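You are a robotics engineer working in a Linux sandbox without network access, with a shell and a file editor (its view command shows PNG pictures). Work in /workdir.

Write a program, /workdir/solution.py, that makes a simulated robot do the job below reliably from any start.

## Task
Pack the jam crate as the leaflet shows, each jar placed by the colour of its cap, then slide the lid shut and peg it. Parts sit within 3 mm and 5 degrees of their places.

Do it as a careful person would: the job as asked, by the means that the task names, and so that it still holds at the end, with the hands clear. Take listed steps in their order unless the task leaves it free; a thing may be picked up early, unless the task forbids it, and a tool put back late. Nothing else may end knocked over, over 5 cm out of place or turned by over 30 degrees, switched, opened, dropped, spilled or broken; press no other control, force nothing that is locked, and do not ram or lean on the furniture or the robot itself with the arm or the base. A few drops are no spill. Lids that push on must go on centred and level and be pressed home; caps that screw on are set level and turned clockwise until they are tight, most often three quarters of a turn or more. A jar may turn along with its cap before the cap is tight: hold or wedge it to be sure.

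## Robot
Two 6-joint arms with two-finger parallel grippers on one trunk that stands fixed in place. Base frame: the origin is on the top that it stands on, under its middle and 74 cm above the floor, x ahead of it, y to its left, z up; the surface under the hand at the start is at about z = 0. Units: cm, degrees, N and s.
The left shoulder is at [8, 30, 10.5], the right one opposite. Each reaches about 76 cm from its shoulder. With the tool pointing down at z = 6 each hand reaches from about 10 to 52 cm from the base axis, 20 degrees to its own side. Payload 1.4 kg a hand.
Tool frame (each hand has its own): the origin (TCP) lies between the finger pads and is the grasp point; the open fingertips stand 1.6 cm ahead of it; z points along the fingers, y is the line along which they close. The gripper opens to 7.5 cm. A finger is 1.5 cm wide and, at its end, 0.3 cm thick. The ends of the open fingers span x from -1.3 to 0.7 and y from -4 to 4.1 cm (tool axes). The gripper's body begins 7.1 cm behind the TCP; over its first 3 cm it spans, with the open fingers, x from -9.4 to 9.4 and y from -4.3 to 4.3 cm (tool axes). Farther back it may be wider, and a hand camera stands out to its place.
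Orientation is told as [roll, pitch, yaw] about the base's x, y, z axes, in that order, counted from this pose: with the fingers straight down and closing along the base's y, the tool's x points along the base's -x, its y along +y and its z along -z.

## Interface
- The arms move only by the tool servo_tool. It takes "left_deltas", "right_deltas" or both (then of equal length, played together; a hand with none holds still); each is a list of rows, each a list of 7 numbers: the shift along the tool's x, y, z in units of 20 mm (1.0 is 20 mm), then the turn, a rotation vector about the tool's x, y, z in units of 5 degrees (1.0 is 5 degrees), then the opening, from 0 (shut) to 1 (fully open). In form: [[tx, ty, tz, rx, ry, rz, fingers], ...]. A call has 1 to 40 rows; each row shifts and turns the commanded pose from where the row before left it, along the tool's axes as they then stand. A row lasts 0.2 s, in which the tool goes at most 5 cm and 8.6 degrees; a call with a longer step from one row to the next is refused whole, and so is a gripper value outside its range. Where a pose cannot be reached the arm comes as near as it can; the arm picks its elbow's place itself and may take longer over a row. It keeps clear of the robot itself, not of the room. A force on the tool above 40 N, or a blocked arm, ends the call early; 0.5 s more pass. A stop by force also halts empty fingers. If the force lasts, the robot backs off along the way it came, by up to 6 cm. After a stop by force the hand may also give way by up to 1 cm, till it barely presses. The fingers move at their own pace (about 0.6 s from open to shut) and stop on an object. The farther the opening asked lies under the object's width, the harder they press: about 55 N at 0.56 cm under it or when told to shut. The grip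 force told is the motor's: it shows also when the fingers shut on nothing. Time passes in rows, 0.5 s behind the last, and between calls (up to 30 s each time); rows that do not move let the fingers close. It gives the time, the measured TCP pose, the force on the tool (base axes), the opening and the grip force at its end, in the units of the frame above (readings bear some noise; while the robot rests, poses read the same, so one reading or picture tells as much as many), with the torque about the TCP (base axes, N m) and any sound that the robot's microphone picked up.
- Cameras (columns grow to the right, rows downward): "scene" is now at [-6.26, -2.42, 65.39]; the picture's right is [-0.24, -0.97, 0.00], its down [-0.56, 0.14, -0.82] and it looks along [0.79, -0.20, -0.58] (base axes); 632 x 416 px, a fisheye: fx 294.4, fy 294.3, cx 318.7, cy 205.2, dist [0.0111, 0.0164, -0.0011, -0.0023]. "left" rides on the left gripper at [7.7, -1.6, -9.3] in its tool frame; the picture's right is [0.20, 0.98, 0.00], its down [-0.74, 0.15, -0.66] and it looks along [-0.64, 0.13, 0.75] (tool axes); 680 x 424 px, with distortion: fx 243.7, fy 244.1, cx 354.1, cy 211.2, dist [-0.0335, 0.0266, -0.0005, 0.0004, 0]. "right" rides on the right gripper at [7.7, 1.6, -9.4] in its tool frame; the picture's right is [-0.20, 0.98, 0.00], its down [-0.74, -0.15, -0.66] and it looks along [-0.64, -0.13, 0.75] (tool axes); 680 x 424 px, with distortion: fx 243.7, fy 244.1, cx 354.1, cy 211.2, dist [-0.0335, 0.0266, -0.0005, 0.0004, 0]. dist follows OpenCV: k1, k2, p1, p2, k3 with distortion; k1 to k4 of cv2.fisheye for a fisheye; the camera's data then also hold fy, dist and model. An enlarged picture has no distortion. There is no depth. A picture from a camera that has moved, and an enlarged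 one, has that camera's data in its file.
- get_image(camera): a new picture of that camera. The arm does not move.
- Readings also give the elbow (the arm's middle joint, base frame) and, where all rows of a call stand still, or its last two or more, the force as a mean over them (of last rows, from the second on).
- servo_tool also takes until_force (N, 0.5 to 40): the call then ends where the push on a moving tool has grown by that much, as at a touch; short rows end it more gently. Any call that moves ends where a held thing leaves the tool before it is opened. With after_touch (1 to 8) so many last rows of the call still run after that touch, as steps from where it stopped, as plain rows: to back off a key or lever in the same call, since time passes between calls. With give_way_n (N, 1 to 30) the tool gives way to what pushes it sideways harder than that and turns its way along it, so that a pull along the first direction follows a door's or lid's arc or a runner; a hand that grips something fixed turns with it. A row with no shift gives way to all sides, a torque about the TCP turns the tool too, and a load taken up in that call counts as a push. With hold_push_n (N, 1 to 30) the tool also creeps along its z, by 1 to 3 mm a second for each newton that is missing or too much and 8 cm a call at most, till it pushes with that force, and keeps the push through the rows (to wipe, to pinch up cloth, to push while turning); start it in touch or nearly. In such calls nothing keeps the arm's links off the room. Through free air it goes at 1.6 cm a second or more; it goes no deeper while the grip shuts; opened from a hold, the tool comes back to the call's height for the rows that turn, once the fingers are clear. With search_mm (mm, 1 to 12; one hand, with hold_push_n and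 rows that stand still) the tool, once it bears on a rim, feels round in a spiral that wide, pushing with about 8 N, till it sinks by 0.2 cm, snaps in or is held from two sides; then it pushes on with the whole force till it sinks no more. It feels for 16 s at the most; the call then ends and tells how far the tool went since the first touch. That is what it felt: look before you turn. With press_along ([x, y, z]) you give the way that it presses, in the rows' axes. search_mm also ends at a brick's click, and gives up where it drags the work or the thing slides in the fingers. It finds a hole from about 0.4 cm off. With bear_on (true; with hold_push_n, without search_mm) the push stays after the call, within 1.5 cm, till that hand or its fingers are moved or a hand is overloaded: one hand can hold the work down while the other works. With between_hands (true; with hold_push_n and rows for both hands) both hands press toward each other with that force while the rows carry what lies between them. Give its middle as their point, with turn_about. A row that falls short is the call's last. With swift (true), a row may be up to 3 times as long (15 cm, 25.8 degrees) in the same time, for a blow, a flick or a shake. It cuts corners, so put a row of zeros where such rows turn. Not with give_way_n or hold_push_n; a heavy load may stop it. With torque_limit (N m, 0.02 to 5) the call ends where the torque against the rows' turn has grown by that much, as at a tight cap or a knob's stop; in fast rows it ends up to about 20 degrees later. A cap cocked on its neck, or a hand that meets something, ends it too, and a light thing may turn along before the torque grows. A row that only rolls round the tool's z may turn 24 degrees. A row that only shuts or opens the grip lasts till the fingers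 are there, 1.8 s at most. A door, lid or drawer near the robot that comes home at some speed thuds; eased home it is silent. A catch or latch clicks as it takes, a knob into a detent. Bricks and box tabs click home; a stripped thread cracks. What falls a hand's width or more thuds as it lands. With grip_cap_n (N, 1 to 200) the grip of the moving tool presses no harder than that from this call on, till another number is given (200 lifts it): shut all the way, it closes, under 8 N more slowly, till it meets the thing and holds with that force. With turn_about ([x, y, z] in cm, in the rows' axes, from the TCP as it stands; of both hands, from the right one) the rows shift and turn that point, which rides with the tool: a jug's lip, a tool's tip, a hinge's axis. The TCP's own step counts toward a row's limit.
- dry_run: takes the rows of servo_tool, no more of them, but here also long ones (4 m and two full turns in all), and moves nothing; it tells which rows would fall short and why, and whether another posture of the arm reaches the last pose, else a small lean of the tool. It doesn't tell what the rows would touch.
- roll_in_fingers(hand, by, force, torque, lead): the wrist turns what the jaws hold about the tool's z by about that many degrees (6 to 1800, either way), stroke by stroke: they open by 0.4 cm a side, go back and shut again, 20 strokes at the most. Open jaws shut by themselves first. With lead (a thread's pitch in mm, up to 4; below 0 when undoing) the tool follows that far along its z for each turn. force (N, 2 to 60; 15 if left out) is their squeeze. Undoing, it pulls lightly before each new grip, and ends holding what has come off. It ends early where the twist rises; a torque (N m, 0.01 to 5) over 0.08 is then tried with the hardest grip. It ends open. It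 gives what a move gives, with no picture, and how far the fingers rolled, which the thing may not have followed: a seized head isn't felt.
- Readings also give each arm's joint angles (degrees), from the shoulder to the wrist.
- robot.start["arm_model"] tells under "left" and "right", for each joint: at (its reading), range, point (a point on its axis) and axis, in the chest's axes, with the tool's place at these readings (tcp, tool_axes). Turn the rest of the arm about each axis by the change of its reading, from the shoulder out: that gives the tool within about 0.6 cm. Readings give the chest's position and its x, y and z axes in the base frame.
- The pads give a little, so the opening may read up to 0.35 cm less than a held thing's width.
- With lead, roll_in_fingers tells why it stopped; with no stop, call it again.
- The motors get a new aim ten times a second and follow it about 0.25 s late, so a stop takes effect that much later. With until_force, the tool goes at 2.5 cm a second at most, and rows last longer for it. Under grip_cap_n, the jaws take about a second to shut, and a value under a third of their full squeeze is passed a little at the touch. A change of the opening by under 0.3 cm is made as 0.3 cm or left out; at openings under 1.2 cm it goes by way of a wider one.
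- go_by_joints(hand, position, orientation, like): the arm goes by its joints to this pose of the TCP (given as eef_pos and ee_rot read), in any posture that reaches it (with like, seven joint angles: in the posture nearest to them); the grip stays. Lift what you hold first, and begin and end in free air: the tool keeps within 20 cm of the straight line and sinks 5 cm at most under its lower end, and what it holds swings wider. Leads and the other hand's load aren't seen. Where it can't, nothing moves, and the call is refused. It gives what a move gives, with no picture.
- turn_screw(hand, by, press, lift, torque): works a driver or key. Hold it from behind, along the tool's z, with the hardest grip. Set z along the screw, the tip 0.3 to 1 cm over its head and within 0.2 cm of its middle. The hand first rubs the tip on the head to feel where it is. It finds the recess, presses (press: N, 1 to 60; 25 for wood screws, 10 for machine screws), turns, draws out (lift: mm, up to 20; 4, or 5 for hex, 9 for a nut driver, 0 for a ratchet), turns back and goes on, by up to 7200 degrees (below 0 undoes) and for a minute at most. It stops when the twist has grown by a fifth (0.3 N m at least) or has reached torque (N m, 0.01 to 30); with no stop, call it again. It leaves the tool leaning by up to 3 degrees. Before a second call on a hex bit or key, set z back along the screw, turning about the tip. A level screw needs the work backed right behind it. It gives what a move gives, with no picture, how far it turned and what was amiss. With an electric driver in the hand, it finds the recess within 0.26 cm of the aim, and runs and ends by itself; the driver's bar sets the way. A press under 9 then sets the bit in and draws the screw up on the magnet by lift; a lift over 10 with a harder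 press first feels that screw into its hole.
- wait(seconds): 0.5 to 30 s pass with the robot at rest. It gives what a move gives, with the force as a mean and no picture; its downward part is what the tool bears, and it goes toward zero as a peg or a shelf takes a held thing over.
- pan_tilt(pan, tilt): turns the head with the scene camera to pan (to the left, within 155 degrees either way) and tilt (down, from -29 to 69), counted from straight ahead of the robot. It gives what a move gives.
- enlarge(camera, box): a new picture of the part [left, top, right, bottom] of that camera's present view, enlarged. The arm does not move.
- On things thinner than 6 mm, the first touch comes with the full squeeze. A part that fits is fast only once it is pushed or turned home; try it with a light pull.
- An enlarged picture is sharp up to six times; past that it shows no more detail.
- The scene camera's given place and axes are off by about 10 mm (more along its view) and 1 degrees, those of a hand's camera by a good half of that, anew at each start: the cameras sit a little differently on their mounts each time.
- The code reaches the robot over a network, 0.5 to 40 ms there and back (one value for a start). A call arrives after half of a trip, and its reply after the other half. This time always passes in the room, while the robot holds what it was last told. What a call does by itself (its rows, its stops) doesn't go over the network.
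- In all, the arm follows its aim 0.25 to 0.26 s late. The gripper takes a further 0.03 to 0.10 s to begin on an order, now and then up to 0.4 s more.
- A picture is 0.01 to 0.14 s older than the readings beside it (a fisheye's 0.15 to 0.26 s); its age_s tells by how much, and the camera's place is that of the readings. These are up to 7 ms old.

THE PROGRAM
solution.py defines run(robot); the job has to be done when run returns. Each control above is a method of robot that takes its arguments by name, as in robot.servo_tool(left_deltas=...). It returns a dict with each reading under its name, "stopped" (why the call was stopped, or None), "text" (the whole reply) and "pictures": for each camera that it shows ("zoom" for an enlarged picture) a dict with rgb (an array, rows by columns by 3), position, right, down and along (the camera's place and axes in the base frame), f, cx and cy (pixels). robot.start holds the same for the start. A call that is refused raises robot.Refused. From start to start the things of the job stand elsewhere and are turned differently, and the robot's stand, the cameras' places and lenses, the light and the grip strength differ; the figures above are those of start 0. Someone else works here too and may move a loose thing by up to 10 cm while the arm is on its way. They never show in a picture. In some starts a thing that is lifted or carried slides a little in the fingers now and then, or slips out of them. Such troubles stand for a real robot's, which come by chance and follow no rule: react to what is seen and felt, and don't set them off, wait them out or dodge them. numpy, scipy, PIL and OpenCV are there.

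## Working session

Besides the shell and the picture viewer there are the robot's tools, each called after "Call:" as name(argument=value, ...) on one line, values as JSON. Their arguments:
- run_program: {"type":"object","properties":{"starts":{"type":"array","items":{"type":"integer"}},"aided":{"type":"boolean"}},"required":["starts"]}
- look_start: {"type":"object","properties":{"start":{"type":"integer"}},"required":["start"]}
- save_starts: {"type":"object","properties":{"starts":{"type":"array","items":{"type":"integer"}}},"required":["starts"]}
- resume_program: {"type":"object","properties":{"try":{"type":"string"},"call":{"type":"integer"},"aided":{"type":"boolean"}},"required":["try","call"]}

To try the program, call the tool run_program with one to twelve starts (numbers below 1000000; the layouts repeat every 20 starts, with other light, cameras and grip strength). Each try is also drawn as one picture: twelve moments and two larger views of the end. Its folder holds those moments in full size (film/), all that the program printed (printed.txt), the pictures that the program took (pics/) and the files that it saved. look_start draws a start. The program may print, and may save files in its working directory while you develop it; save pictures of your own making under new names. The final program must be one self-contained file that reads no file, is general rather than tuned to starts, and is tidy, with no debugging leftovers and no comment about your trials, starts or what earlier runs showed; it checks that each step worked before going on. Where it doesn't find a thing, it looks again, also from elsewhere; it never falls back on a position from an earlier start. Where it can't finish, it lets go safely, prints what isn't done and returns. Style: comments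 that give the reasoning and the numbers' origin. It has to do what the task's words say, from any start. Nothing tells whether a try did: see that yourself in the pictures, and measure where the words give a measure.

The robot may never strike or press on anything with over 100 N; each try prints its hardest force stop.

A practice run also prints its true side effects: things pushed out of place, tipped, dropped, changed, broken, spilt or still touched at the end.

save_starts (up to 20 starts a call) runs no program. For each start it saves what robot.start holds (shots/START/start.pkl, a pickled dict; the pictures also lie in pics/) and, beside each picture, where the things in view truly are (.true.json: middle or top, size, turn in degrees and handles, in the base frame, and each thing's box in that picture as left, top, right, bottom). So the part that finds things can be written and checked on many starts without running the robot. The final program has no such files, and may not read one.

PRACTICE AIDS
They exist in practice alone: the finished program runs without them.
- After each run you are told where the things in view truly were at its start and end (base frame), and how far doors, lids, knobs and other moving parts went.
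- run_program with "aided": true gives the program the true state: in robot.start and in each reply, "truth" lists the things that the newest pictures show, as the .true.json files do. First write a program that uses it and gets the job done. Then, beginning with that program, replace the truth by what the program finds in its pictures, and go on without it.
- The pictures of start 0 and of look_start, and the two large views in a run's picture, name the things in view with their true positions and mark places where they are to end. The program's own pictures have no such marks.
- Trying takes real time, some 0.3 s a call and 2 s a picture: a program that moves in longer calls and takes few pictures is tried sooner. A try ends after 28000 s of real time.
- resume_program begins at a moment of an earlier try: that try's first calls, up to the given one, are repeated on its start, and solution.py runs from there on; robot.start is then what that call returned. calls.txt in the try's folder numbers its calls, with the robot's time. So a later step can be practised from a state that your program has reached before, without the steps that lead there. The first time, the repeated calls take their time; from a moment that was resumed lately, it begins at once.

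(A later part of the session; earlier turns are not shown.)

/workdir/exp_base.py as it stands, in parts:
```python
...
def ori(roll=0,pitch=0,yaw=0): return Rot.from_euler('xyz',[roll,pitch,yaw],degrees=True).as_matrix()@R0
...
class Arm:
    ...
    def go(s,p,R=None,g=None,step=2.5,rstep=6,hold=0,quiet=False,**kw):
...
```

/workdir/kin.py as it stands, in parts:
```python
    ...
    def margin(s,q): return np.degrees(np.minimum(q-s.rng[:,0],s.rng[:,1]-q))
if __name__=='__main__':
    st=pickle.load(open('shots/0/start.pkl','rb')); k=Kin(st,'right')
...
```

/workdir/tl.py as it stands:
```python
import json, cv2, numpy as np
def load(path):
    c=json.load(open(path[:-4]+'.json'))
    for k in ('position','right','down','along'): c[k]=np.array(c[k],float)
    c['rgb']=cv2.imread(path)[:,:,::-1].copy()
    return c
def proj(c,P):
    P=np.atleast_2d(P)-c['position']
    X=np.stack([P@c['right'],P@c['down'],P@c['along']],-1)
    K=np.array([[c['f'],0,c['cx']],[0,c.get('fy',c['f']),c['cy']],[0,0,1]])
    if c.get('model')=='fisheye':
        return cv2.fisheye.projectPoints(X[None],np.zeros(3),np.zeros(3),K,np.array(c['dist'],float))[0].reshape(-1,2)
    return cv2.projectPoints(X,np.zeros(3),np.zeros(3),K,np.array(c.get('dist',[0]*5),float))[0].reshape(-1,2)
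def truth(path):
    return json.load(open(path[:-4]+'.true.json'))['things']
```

View /workdir/runs/003_start0/film.png

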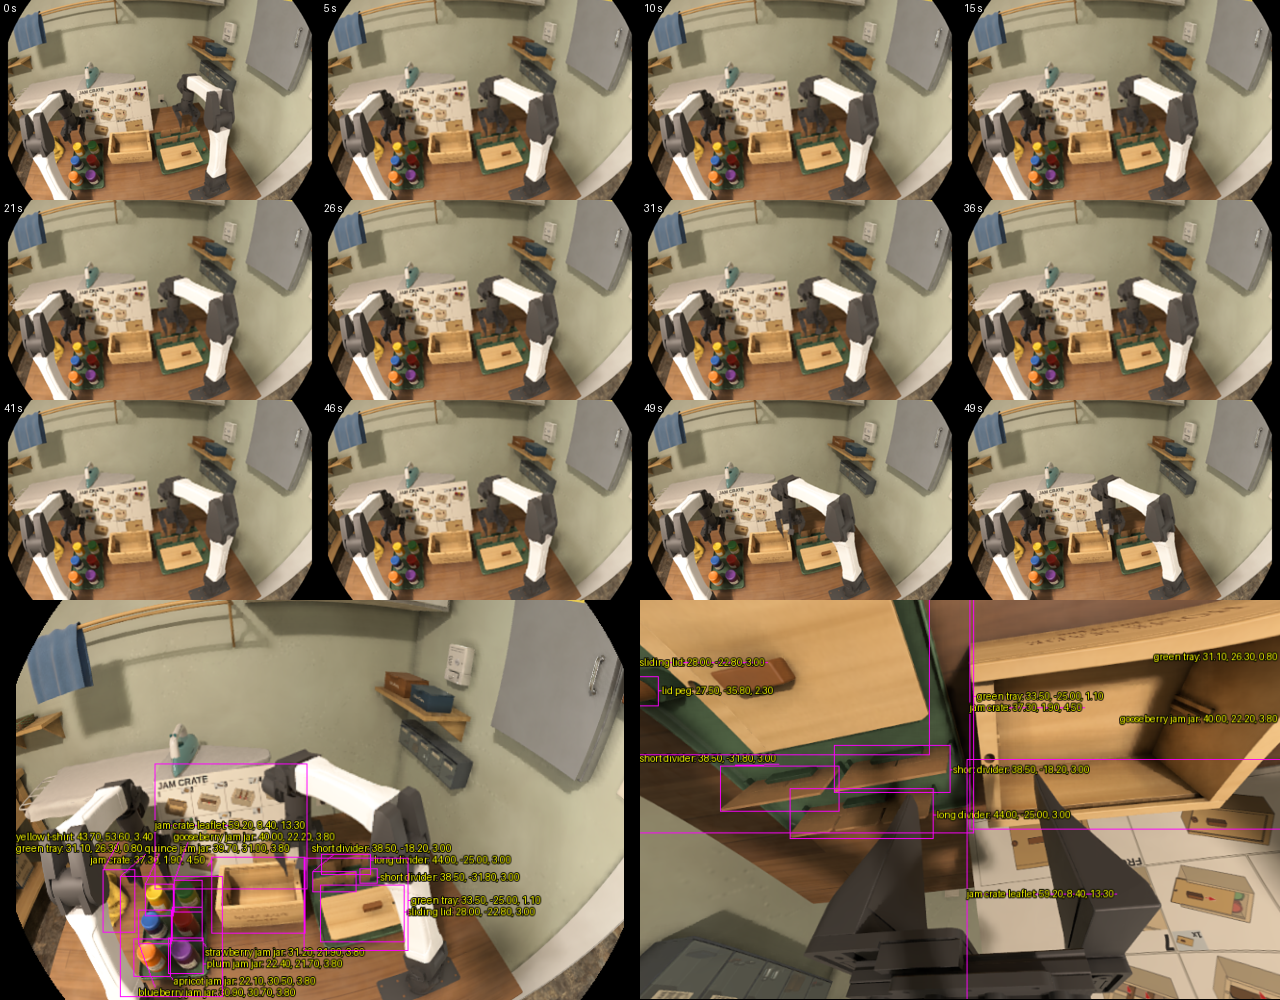

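```bash
cd /workdir
cat exp_base.py > solution.py; cat >> solution.py <<'EOF'
def zoom(robot,cam,r,P,half):
    c=r['pictures'][cam]; X=np.array(P)-c['position']; X=np.array([X@c['right'],X@c['down'],X@c['along']])
    u=c['cx']+c['f']*X[0]/X[2]; v=c['cy']+c['f']*X[1]/X[2]
    u=np.clip(u,half,680-half); v=np.clip(v,half,424-half)
    robot.enlarge(camera=cam,box=[int(u-half),int(v-half),int(u+half),int(v+half)])
def run(robot):
    a=Arm(robot,'right')
    robot.pan_tilt(pan=0,tilt=62)
    r=robot.get_image(camera='scene')
    a.go([33,-28,16],ori(pitch=-10))
    a.go([26,-25,16],ori(pitch=-10,yaw=0))
    r=robot.get_image(camera='right')
    zoom(robot,'right',r,[38.5,-19,3],70); zoom(robot,'right',r,[44,-26,3],70); zoom(robot,'right',r,[27,-35.7,3],70)
    a.go([20,-14,16],ori(pitch=-10,yaw=20))
    a.go([22,-1,16],ori(pitch=-10,yaw=10))
    r=robot.get_image(camera='right')
    zoom(robot,'right',r,[37,1,3],60); zoom(robot,'right',r,[18.5,2,7],90)
    a.go([13,1.5,11],ori(pitch=-20,yaw=0))
    r=robot.get_image(camera='right')
    zoom(robot,'right',r,[17.5,-4,8],60); zoom(robot,'right',r,[17.5,8.5,8],60)
    a.go([20,-2,16],ori(pitch=-10,yaw=45))
    a.go([26,0,16],ori(pitch=-10,yaw=86))
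    r=robot.get_image(camera='right')
    zoom(robot,'right',r,[37,1,3],60); zoom(robot,'right',r,[19,2,3],60)
    # drag by the right-hand side wall
    a.go([27.4,-4.9,13],ori(pitch=-0,yaw=-4),g=.5)
    r=robot.get_image(camera='right')
    a.go([27.4,-4.9,7.5],g=.5,step=1)
    a.go(a.p,g=0,hold=4); print(a.r['text'])
    r=robot.get_image(camera='right')
    a.go([20,-6,7.8],step=1)
    a.go([20,-6,7.8],ori(yaw=50),step=1,rstep=3)
    a.go([20,-6,11],step=1)
    r=robot.get_image(camera='scene')
    a.go([20,-6,7.5],step=.5)
    a.go(a.p,g=.5,hold=4)
    a.go(a.p+[0,0,7])
EOF
```

```text
(no output)
```

Call:
run_program(starts=[3])

```text
start 3: the program ran to its end; ended at 33 s after 34 calls; force stops 0; side effects: none; picture: runs/004_start3/film.png
truly, at the start (base frame, cm): jam crate middle [27.9, 1.6, 4.5], turned 176.0 degrees; long divider middle [44.2, -26.2, 3.0], turned -94.0 degrees; short divider middle [39.2, -19.0, 3.0], turned -94.0 degrees; short divider middle [38.2, -32.6, 3.0], turned -94.0 degrees; strawberry jam jar middle [31.9, 22.1, 3.8], turned -123.0 degrees; quince jam jar middle [40.3, 31.2, 3.8], turned -109.0 degrees; plum jam jar middle [23.1, 21.7, 3.8], turned -95.0 degrees; gooseberry jam jar middle [40.7, 22.5, 3.8], turned -81.0 degrees; apricot jam jar middle [22.7, 30.5, 3.8], turned -67.0 degrees; blueberry jam jar middle [31.5, 30.9, 3.8], turned -53.0 degrees; sliding lid middle [28.4, -22.8, 3.0], turned -94.0 degrees; lid peg middle [27.0, -35.7, 2.3], turned -94.0 degrees; green tray middle [31.7, 26.5, 0.8], turned -88.0 degrees; green tray middle [33.7, -25.4, 1.1], turned -94.0 degrees; yellow t-shirt middle [43.7, 53.6, 3.4], its own corners (two of the hem, then the upper outer ends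) [[43.7, 46.7, 0.2], [43.7, 52.4, 0.1], [53.0, 56.5, 0.1], [35.5, 47.7, 0.5]], the middle of its top edge [44.2, 62.7, 0.2], 21% lying open; jam crate leaflet middle [59.5, 7.2, 13.3], turned -90.0 degrees
truly, at the end (base frame, cm): jam crate middle [15.9, -3.3, 4.5], turned -133.0 degrees; long divider middle [44.2, -26.2, 3.0], turned -94.0 degrees; short divider middle [39.2, -19.0, 3.0], turned -94.0 degrees; short divider middle [38.2, -32.6, 3.0], turned -94.0 degrees; strawberry jam jar middle [31.9, 22.1, 3.8], turned -123.0 degrees; quince jam jar middle [40.3, 31.2, 3.8], turned -109.0 degrees; plum jam jar middle [23.1, 21.7, 3.8], turned -95.0 degrees; gooseberry jam jar middle [40.7, 22.5, 3.8], turned -81.0 degrees; apricot jam jar middle [22.7, 30.5, 3.8], turned -67.0 degrees; blueberry jam jar middle [31.5, 30.9, 3.8], turned -53.0 degrees; sliding lid middle [28.4, -22.8, 3.0], turned -94.0 degrees; lid peg middle [27.0, -35.7, 2.3], turned -94.0 degrees; green tray middle [31.7, 26.5, 0.8], turned -88.0 degrees; green tray middle [33.7, -25.4, 1.1], turned -94.0 degrees; yellow t-shirt middle [43.7, 53.6, 3.4], its own corners (two of the hem, then the upper outer ends) [[43.7, 46.7, 0.2], [43.7, 52.4, 0.1], [53.0, 56.5, 0.1], [35.5, 47.7, 0.5]], the middle of its top edge [44.2, 62.7, 0.2], 21% lying open; jam crate leaflet middle [59.5, 7.2, 13.3], turned -90.0 degrees
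, 2.5] None []
right t 5.8 cmd [ 20. -14.  16.] [  0. -10.  20.] err [ 0.02 -0.06 -0.25] [0.21 0.29 0.15] F [-0.9, -3.6, -3.9] None []
right t 7.6 cmd [22. -1. 16.] [ -0. -10.  10.] err [-0.12 -0.13 -0.02] [0.39 0.07 0.17] F [-3.2, -8.2, -5.1] None []
right t 9.2 cmd [13.   1.5 11. ] [  0. -20.   0.] err [-0.06 -0.01 -0.29] [-0.76  1.    0.23] F [1.3, 5.1, 1.1] None []
right t 11.4 cmd [20. -2. 16.] [  0. -10.  45.] err [ 0.02 -0.05 -0.16] [ 0.   -0.42 -0.15] F [-3.0, -4.2, -3.1] None []
right t 13.3 cmd [26.  0. 16.] [  0. -10.  86.] err [-0.01 -0.11  0.13] [ 0.06 -0.5  -0.49] F [-3.4, -4.0, -3.9] None []
right t 17.1 cmd [27.4 -4.9 13. ] [ 0.  0. -4.] err [ 0.09  0.21 -0.21] [-0.16  0.61  0.5 ] F [-1.2, -0.4, -0.7] None []
right t 18.9 cmd [27.4 -4.9  7.5] [ 0.  0. -4.] err [-0.13  0.07  0.09] [-0.06  0.61  0.4 ] F [2.5, 2.4, 0.5] None []
right t 20.6 cmd [27.4 -4.9  7.5] [ 0.  0. -4.] err [0.03 0.47 0.06] [1.13 0.43 0.9 ] F [0.5, 2.3, 0.7] None []
time: 20.6
left_eef_pos: [39.51, 29.51, 10.79]
left_ee_rot: [-0.4, 1.3, 0.1]
left_force: [0.2, 0.3, -0.6]
left_mean force: [-0.22, 0.05, 0.15]
left_wrist_torque: [0.01, -0.01, 0.01]
left_finger_gap: 7.5
left_finger_force: 0.0
left_joint angles: [0.5, 25.2, 0.0, 77.8, 78.3, 89.6, 0.6]
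left_elbow: [19.3, 29.9, 34.39]
right_eef_pos: [27.43, -4.43, 7.56]
right_ee_rot: [1.1, 0.5, -3.1]
right_force: [0.5, 2.3, 0.7]
right_mean force: [1.35, 2.12, 0.82]
right_wrist_torque: [0.22, -0.12, 0.18]
right_finger_gap: 0.98
right_finger_force: 54.9
right_joint angles: [43.9, 20.0, 0.0, 92.4, 67.1, 88.9, 47.0]
right_elbow: [13.88, -22.4, 35.28]
right joints allow a turn about the tool's z of: [70.0, -170.0]
chest position: [0.01, -0.0, 10.5]
chest axes: [[1.0, 0.0, 0.0], [0.0, 1.0, 0.0], [0.0, 0.0, 1.0]]
head pan, tilt: [0.0, 61.9]
right t 22.7 cmd [20.  -6.   7.8] [ 0.  0. -4.] err [ 0.45  0.61 -0.01] [ 1.34  0.5  -1.01] F [4.9, 3.3, 0.5] None []
right t 27.1 cmd [20.  -6.   7.8] [ 0.  0. 50.] err [ 0.3   0.05 -0.25] [ 0.27 -0.76 -0.9 ] F [-2.0, -3.2, -3.1] None []
right t 28.4 cmd [20. -6. 11.] [ 0.  0. 50.] err [ 0.28 -0.1  -0.92] [-0.77 -0.13 -0.6 ] F [-1.1, -2.5, -5.4] None []
right t 30.3 cmd [20.  -6.   7.5] [ 0.  0. 50.] err [0.32 0.16 0.07] [ 0.28 -0.76 -0.5 ] F [-0.3, -1.2, -0.6] None []
right t 32.1 cmd [20.  -6.   7.5] [ 0.  0. 50.] err [0.22 0.01 0.1 ] [-0.03 -0.5  -0.5 ] F [-0.1, 0.7, 0.2] None []
right t 33.2 cmd [20.  -6.  14.5] [ 0.  0. 50.] err [ 0.22 -0.18 -0.55] [-0.93  0.13 -0.4 ] F [1.5, 2.9, 0.8] None []
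```

```bash
cd /workdir; d=$(ls -d runs/* | tail -1); grep "^right t" $d/printed.txt | head -8; ls $d/pics/*.png | xargs -n1 basename | tr '\n' ' '
```

```text
right t 2.7 cmd [ 33. -28.  16.] [  0. -10.   0.] err [ 0.03 -0.18  0.  ] [0.2  0.7  0.33] F [6.2, -0.3, 3.0] None []
right t 4.0 cmd [ 26. -25.  16.] [  0. -10.   0.] err [0.38 0.01 0.  ] [0.39 0.   0.27] F [3.3, -0.9, 2.5] None []
right t 5.8 cmd [ 20. -14.  16.] [  0. -10.  20.] err [ 0.02 -0.06 -0.25] [0.21 0.29 0.15] F [-0.9, -3.6, -3.9] None []
right t 7.6 cmd [22. -1. 16.] [ -0. -10.  10.] err [-0.12 -0.13 -0.02] [0.39 0.07 0.17] F [-3.2, -8.2, -5.1] None []
right t 9.2 cmd [13.   1.5 11. ] [  0. -20.   0.] err [-0.06 -0.01 -0.29] [-0.76  1.    0.23] F [1.3, 5.1, 1.1] None []
right t 11.4 cmd [20. -2. 16.] [  0. -10.  45.] err [ 0.02 -0.05 -0.16] [ 0.   -0.42 -0.15] F [-3.0, -4.2, -3.1] None []
right t 13.3 cmd [26.  0. 16.] [  0. -10.  86.] err [-0.01 -0.11  0.13] [ 0.06 -0.5  -0.49] F [-3.4, -4.0, -3.9] None []
right t 17.1 cmd [27.4 -4.9 13. ] [ 0.  0. -4.] err [ 0.09  0.21 -0.21] [-0.16  0.61  0.5 ] F [-1.2, -0.4, -0.7] None []
000_left.png 000_right.png 000_scene.png 002_scene.png 005_right.png 006_zoom.png 007_zoom.png 008_zoom.png 012_right.png 013_zoom.png 014_zoom.png 016_right.png 017_zoom.png 018_zoom.png 022_right.png 023_zoom.png 024_zoom.png 026_right.png 030_right.png 035_scene.png 
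```

```bash
cd /workdir
cat > mont.py <<'EOF'
import sys,cv2,numpy as np,glob
def mont(files,cols,out='m.png',scale=1.0):
    ims=[cv2.imread(f) if isinstance(f,str) else f for f in files]
    ims=[cv2.resize(i,None,fx=scale,fy=scale,interpolation=cv2.INTER_AREA) for i in ims]
    h=max(i.shape[0] for i in ims); w=max(i.shape[1] for i in ims)
    ims=[cv2.copyMakeBorder(i,0,h-i.shape[0],0,w-i.shape[1],cv2.BORDER_CONSTANT) for i in ims]
    for i,f in zip(ims,files):
        if isinstance(f,str): cv2.putText(i,f.split('/')[-1][:-4],(3,14),0,.5,(255,255,0),1)
    while len(ims)%cols: ims.append(ims[0]*0)
    cv2.imwrite(out,np.vstack([np.hstack(ims[k:k+cols]) for k in range(0,len(ims),cols)]))
if __name__=='__main__':
    d=glob.glob('runs/'+sys.argv[1]+'*')[0]
    mont([sorted(glob.glob(f'{d}/pics/{int(n):03d}_*.png'))[0] for n in sys.argv[4:]],int(sys.argv[2]),scale=float(sys.argv[3]))
EOF
python3 mont.py 004 2 1 5 12 16 22 26 30; cp m.png m2.png; python3 mont.py 004 3 0.75 6 7 8 13 17 23
```

```text
(no output)
```

View /workdir/m2.png

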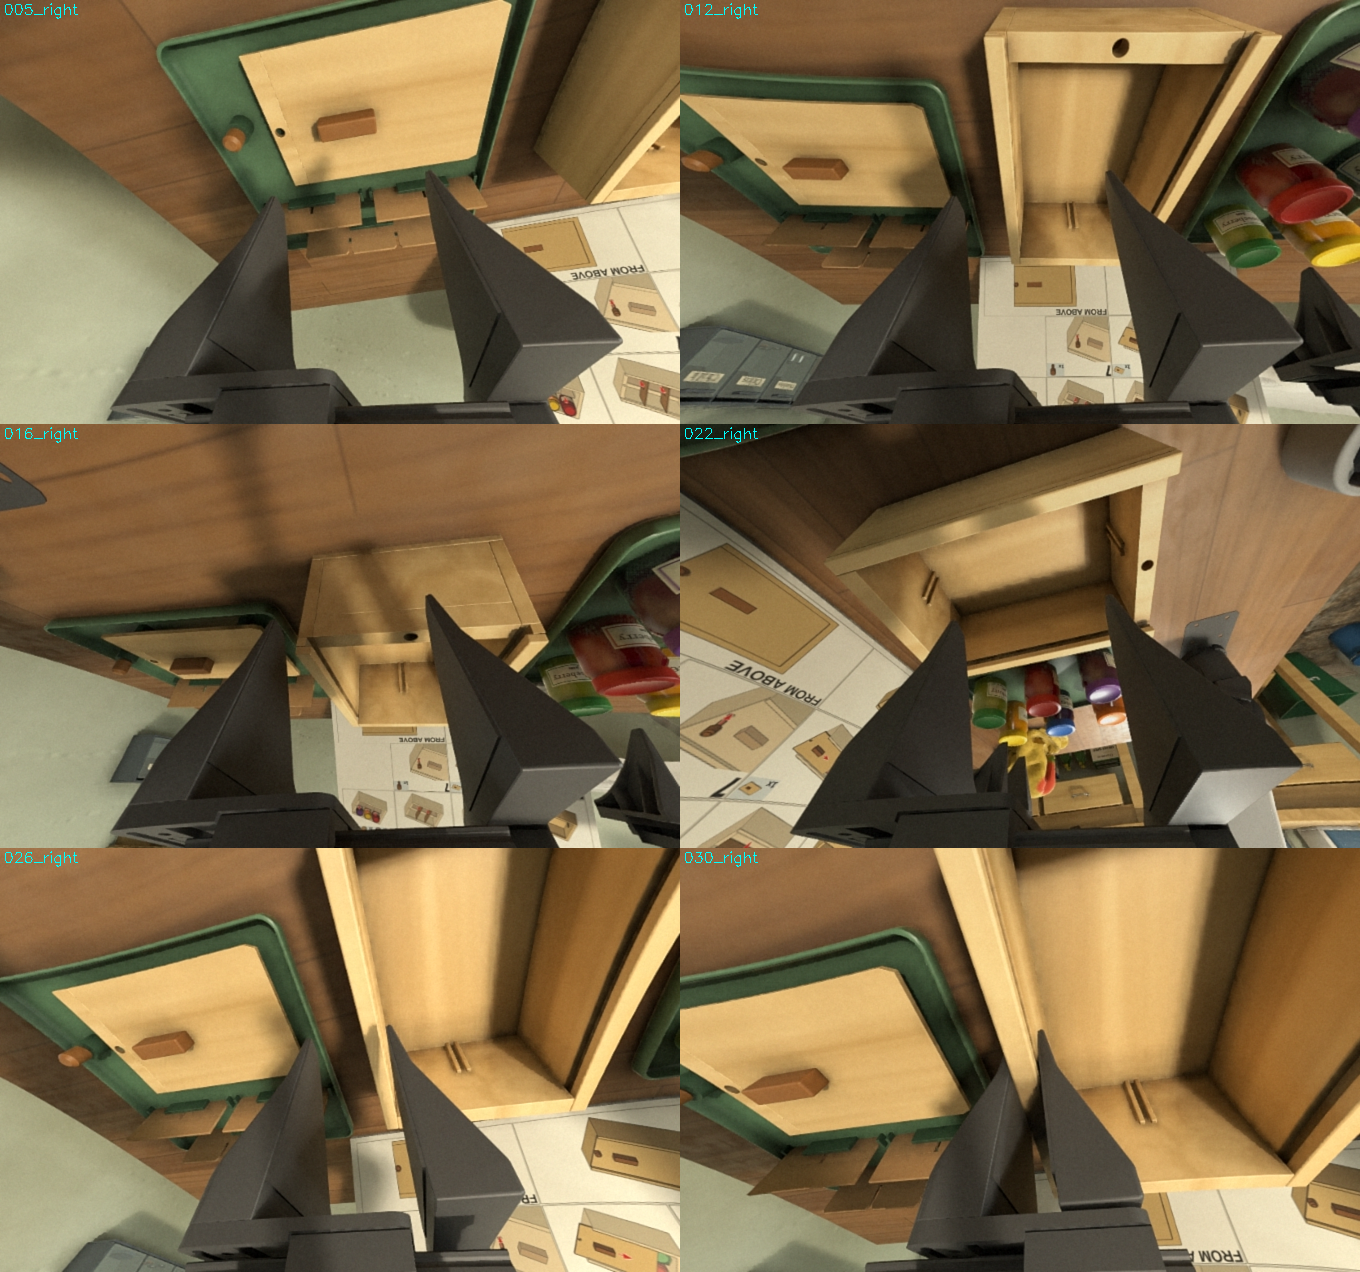

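View /workdir/m.png

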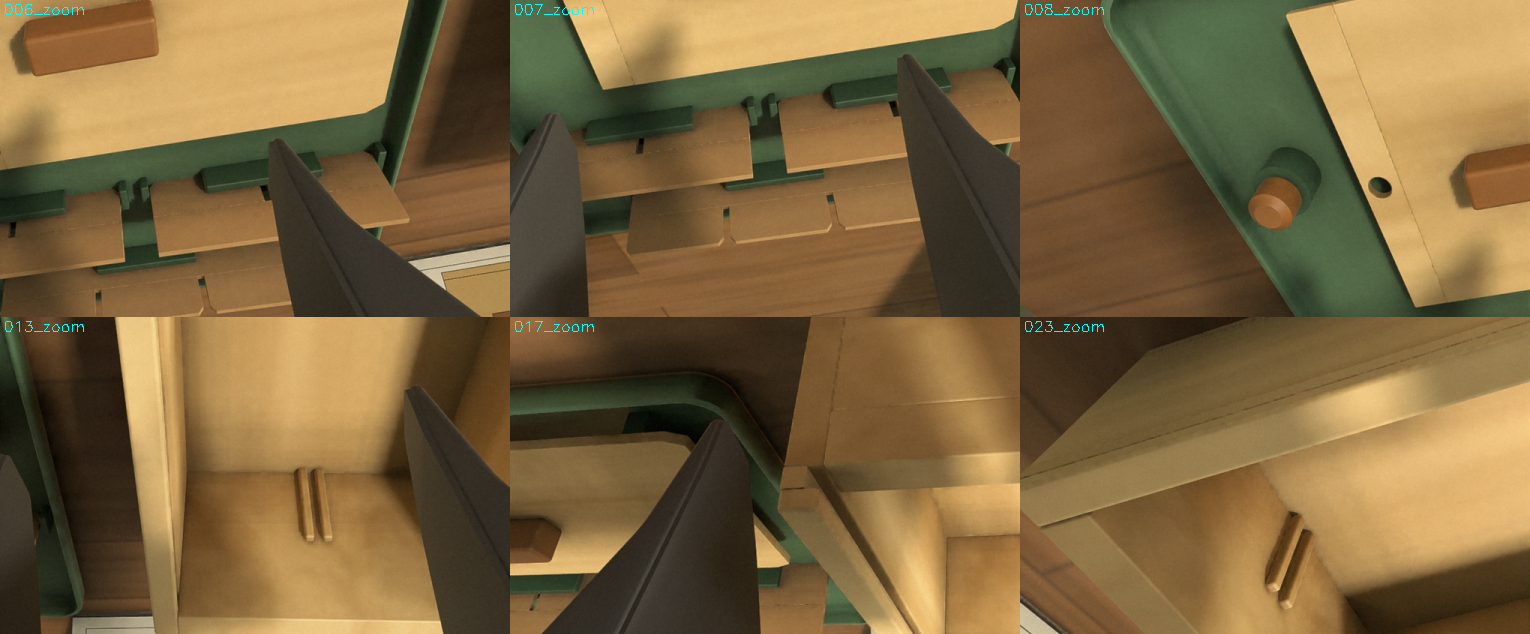

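```bash
cd /workdir; python3 - <<'EOF'
import cv2, numpy as np
d='runs/004_start3/pics/'
a=cv2.imread(d+'014_zoom.png'); b=cv2.imread(d+'018_zoom.png'); c=cv2.imread(d+'024_zoom.png'); e=cv2.imread(d+'035_scene.png')
from mont import mont
mont([a,b,c,e],2)
from tl import *
c=load(d+'002_scene.png')
print(c['position'],c['f'],c['cx'],c['cy'])
for n in ['012_right','013_zoom','014_zoom']:
    c=load(d+n+'.png'); c.pop('rgb'); print(c)
EOF
```

```text
[-8.84 -0.   61.3 ] 294.4 318.7 205.2
{'position': array([12.64, -1.3 , 23.81]), 'right': array([0.0239, 0.9988, 0.0435]), 'down': array([ 0.6312, -0.0489,  0.7741]), 'along': array([ 0.7753,  0.009 , -0.6316]), 'f': 243.7, 'cx': 354.1, 'cy': 211.2, 'fy': 244.1, 'dist': [-0.0335, 0.0266, -0.0005, 0.0004, 0], 'model': 'radial', 'age_s': 0.02}
{'position': array([12.65, -1.27, 23.8 ]), 'right': array([0.0239, 0.9987, 0.0439]), 'down': array([ 0.6311, -0.0492,  0.7741]), 'along': array([ 0.7754,  0.0092, -0.6314]), 'f': 858.1, 'cx': 287.1, 'cy': 237.0, 'age_s': 0.017}
{'position': array([12.66, -1.26, 23.8 ]), 'right': array([0.0239, 0.9987, 0.044 ]), 'down': array([ 0.6311, -0.0492,  0.7742]), 'along': array([ 0.7754,  0.0093, -0.6314]), 'f': 568.7, 'cx': 238.9, 'cy': 496.1, 'age_s': 0.037}
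```

View /workdir/m.png

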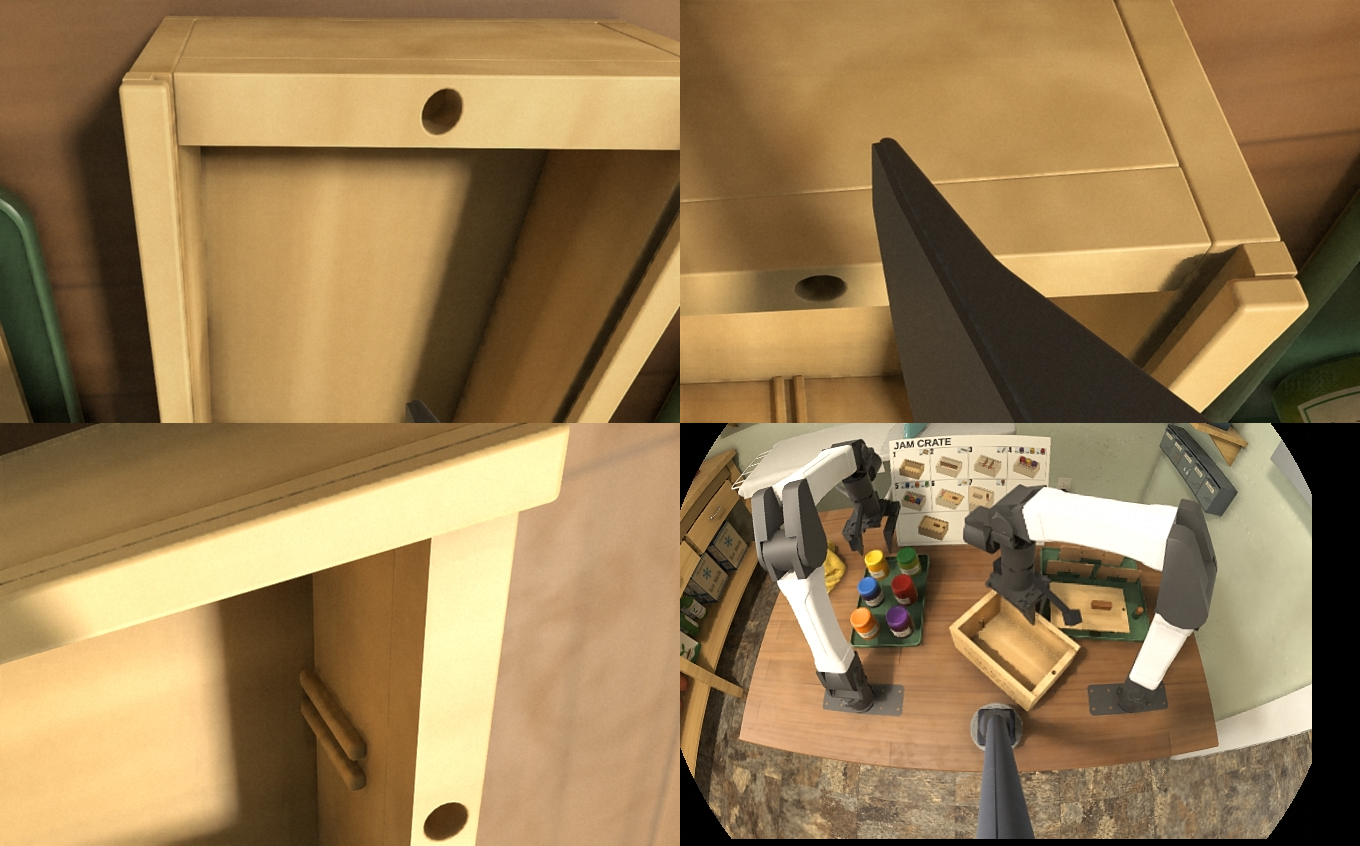

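```bash
mkdir -p /workdir/src; cd /workdir; cat > src/a_geom.py <<'EOF'
import cv2
import numpy as np
from scipy.spatial.transform import Rotation

# ---------------------------------------------------------------- poses
# A pose is a 4 x 4 matrix; lengths are in cm and angles in degrees throughout.


def pose(position=(0, 0, 0), rotation=None):
    T = np.eye(4)
    T[:3, 3] = position
    if rotation is not None:
        T[:3, :3] = rotation
    return T


def turn(vector):
    """The rotation matrix of a rotation vector."""
    return cv2.Rodrigues(np.radians(np.asarray(vector, float)))[0]


def turn_of(rotation):
    return np.degrees(Rotation.from_matrix(rotation[:3, :3]).as_rotvec())


def nudge(six):
    """The pose of a shift (first three numbers) and a rotation vector (last three)."""
    return pose(six[:3], turn(six[3:6]))


def six_of(T):
    return np.r_[T[:3, 3], turn_of(T)]


def flat(x, y, z=0.0, yaw=0.0):
    return pose((x, y, z), turn((0, 0, yaw)))


def inverse(T):
    return pose(-T[:3, :3].T @ T[:3, 3], T[:3, :3].T)


def carry(T, points):
    return np.asarray(points, float) @ T[:3, :3].T + T[:3, 3]


def yaw_of(T):
    return float(np.degrees(np.arctan2(T[1, 0], T[0, 0])))


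def wrap(angle, period=360.0):
    return (angle + period / 2) % period - period / 2


def length(vector):
    return float(np.linalg.norm(vector))
EOF
cat > src/b_vision.py <<'EOF'


# ---------------------------------------------------------------- pictures and edge fitting


class Picture:
    """One picture with its lens and the camera's pose as the robot tells it."""

    def __init__(self, data):
        self.rgb = np.ascontiguousarray(data["rgb"][:, :, :3])
        axes = np.array([data["right"], data["down"], data["along"]], float).T
        self.told = pose(data["position"], Rotation.from_matrix(axes).as_matrix())
        self.focus = np.array([data["f"], data.get("fy", data["f"])], float)
        self.centre = np.array([data["cx"], data["cy"]], float)
        self.fisheye = data.get("model") == "fisheye"
        self.dist = np.r_[np.array(data.get("dist", []), float), np.zeros(5)][:5]
        self.size = np.array(self.rgb.shape[1::-1])
        # Logarithms make an edge in the shade count as much as one in the light.
        self.tone = np.log(cv2.GaussianBlur(self.rgb.astype(np.float32), (0, 0), 0.7) + 20.0)
        self.hidden = np.zeros(self.rgb.shape[:2], np.uint8)

    def pixels(self, points):
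        """Where points, given in the camera's axes, show."""
        z = np.maximum(points[..., 2], 1e-3)
        x, y = points[..., 0] / z, points[..., 1] / z
        r2 = x * x + y * y
        k = self.dist
        if self.fisheye:
            r = np.sqrt(r2) + 1e-9
            a = np.arctan(r)
            gain = a * (1 + k[0] * a**2 + k[1] * a**4 + k[2] * a**6 + k[3] * a**8) / r
            bent = np.stack([x * gain, y * gain], -1)
        else:
            near = np.minimum(r2, 4.0)
            gain = 1 + k[0] * near + k[1] * near**2 + k[4] * near**3
            bent = np.stack([x * gain + 2 * k[2] * x * y + k[3] * (r2 + 2 * x * x),
                             y * gain + 2 * k[3] * x * y + k[2] * (r2 + 2 * y * y)], -1)
        return bent * self.focus + self.centre

    def rays(self, pixels):
        lens = np.array([[self.focus[0], 0, self.centre[0]], [0, self.focus[1], self.centre[1]], [0, 0, 1]])
        pixels = np.asarray(pixels, float).reshape(-1, 1, 2)
        if self.fisheye:
            plain = cv2.fisheye.undistortPoints(pixels, lens, self.dist[:4])
        else:
            plain = cv2.undistortPoints(pixels, lens, self.dist)
        return np.c_[plain.reshape(-1, 2), np.ones(len(pixels))]

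    def shows(self, pixels, margin=3):
        inside = np.all((pixels > margin) & (pixels < self.size - 1 - margin), axis=-1)
        at = np.clip(np.nan_to_num(pixels), 0, self.size - 1).astype(int)
        return inside & (self.hidden[at[..., 1], at[..., 0]] == 0)

    def sample(self, pixels, layer=None):
        layer = self.tone if layer is None else layer
        grid = pixels.astype(np.float32).reshape(pixels.shape[0], -1, 2)
        values = cv2.remap(layer, grid, None, cv2.INTER_LINEAR, borderMode=cv2.BORDER_REPLICATE)
        return values.reshape(pixels.shape[:-1] + layer.shape[2:])


def blocked(eye, points, boxes):
    """Which points lie behind one of the boxes (rows of low and high corner) as seen from eye."""
    if len(boxes) == 0:
        return np.zeros(len(points), bool)
    boxes = np.asarray(boxes, float)
    way = (points - eye)[:, None, :]
    way = np.where(np.abs(way) < 1e-9, 1e-9, way)
    low, high = (boxes[:, 0] + 0.02 - eye) / way, (boxes[:, 1] - 0.02 - eye) / way
    enter, leave = np.minimum(low, high).max(-1), np.maximum(low, high).min(-1)
    return ((enter < leave) & (enter < 1) & (leave > 0)).any(1)
EOF
cat > dev.py <<'EOF'
import json, cv2, numpy as np, glob
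np.set_printoptions(precision=2,suppress=True,linewidth=200)
def source(upto='z'):
    return ''.join(open(f).read() for f in sorted(glob.glob('/workdir/src/*.py')) if f.split('/')[-1][0]<=upto)
def loadpic(path):
    c=json.load(open(path[:-4]+'.json')); c['rgb']=cv2.imread(path)[:,:,::-1].copy(); return c
def pic(run,n,cam='*'):
    return loadpic(sorted(glob.glob(f'/workdir/runs/{run}*/pics/{n:03d}_{cam}.png'))[0])
EOF
cat > geo1.py <<'EOF'
from dev import *
exec(source('b'))
from mont import mont
def crate(d):
    L,W,H,wi,xa,xb,ze,zf,zl=[d[k] for k in 'L W H wi xa xb ze zf zl'.split()]
    E=[]
    for s in (1,-1):
        E+=[((-L,s*W,H),(L,s*W,H)),((xa,s*wi,H),(L,s*wi,H)),((-L,s*W,0),(L,s*W,0)),((L,s*W,0),(L,s*W,H)),((-L,s*W,0),(-L,s*W,H)),
            ((xa,s*wi,zf),(xb,s*wi,zf)),((xa,s*wi,zf),(xa,s*wi,ze)),((xb,s*wi,zf),(xb,s*wi,ze)),((L,s*wi,H),(L,s*W,H)),((xa,s*wi,zl),(L,s*wi,zl)),((xa,s*wi,ze),(xb,s*wi,ze))]
    E+=[((-L,-W,H),(-L,W,H)),((xa,-wi,H),(xa,wi,H)),((L,-wi,ze),(L,wi,ze)),((xb,-wi,ze),(xb,wi,ze)),((L,-W,0),(L,W,0)),((-L,-W,0),(-L,W,0)),((xa,-wi,zf),(xa,wi,zf)),((xb,-wi,zf),(xb,wi,zf))]
    B=[((-L,-W,0),(L,W,zf)),((-L,wi,0),(L,W,H)),((-L,-W,0),(L,-wi,H)),((-L,-W,0),(xa,W,H)),((xb,-W,0),(L,W,ze))]
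    return np.array(E,float),np.array(B,float)
D=dict(L=10.5,W=7.05,H=9,wi=6.05,xa=-9.3,xb=8.9,ze=8.0,zf=.6,zl=8.5)
def pts(E,n=30):
    t=(np.arange(n)+.5)/n
    return (E[:,None,0]*(1-t)[None,:,None]+E[:,None,1]*t[None,:,None]).reshape(-1,3)
def draw(p,T,E,B,scale=1):
    im=cv2.resize(p.rgb[:,:,::-1].copy(),None,fx=scale,fy=scale,interpolation=cv2.INTER_CUBIC); P=pts(E,40); v=~blocked(inverse(T)[:3,3],P,B); X=carry(T,P[v]); X=X[X[:,2]>1]
    for u in (p.pixels(X)+.5)*scale-.5:
        if abs(u).max()<5000: cv2.circle(im,(int(round(u[0])),int(round(u[1]))),1 if scale>1 else 0,(255,0,0),-1)
    return im
if __name__=='__main__':
    C=flat(27.9,1.6,0,176); E,B=crate(D); out=[]
    for n in (12,16,22,26):
        p=Picture(pic('004',n)); out.append(draw(p,inverse(p.told)@C,E,B))
    mont(out,2)
EOF
python3 geo1.py
```

```text
(no output)
```

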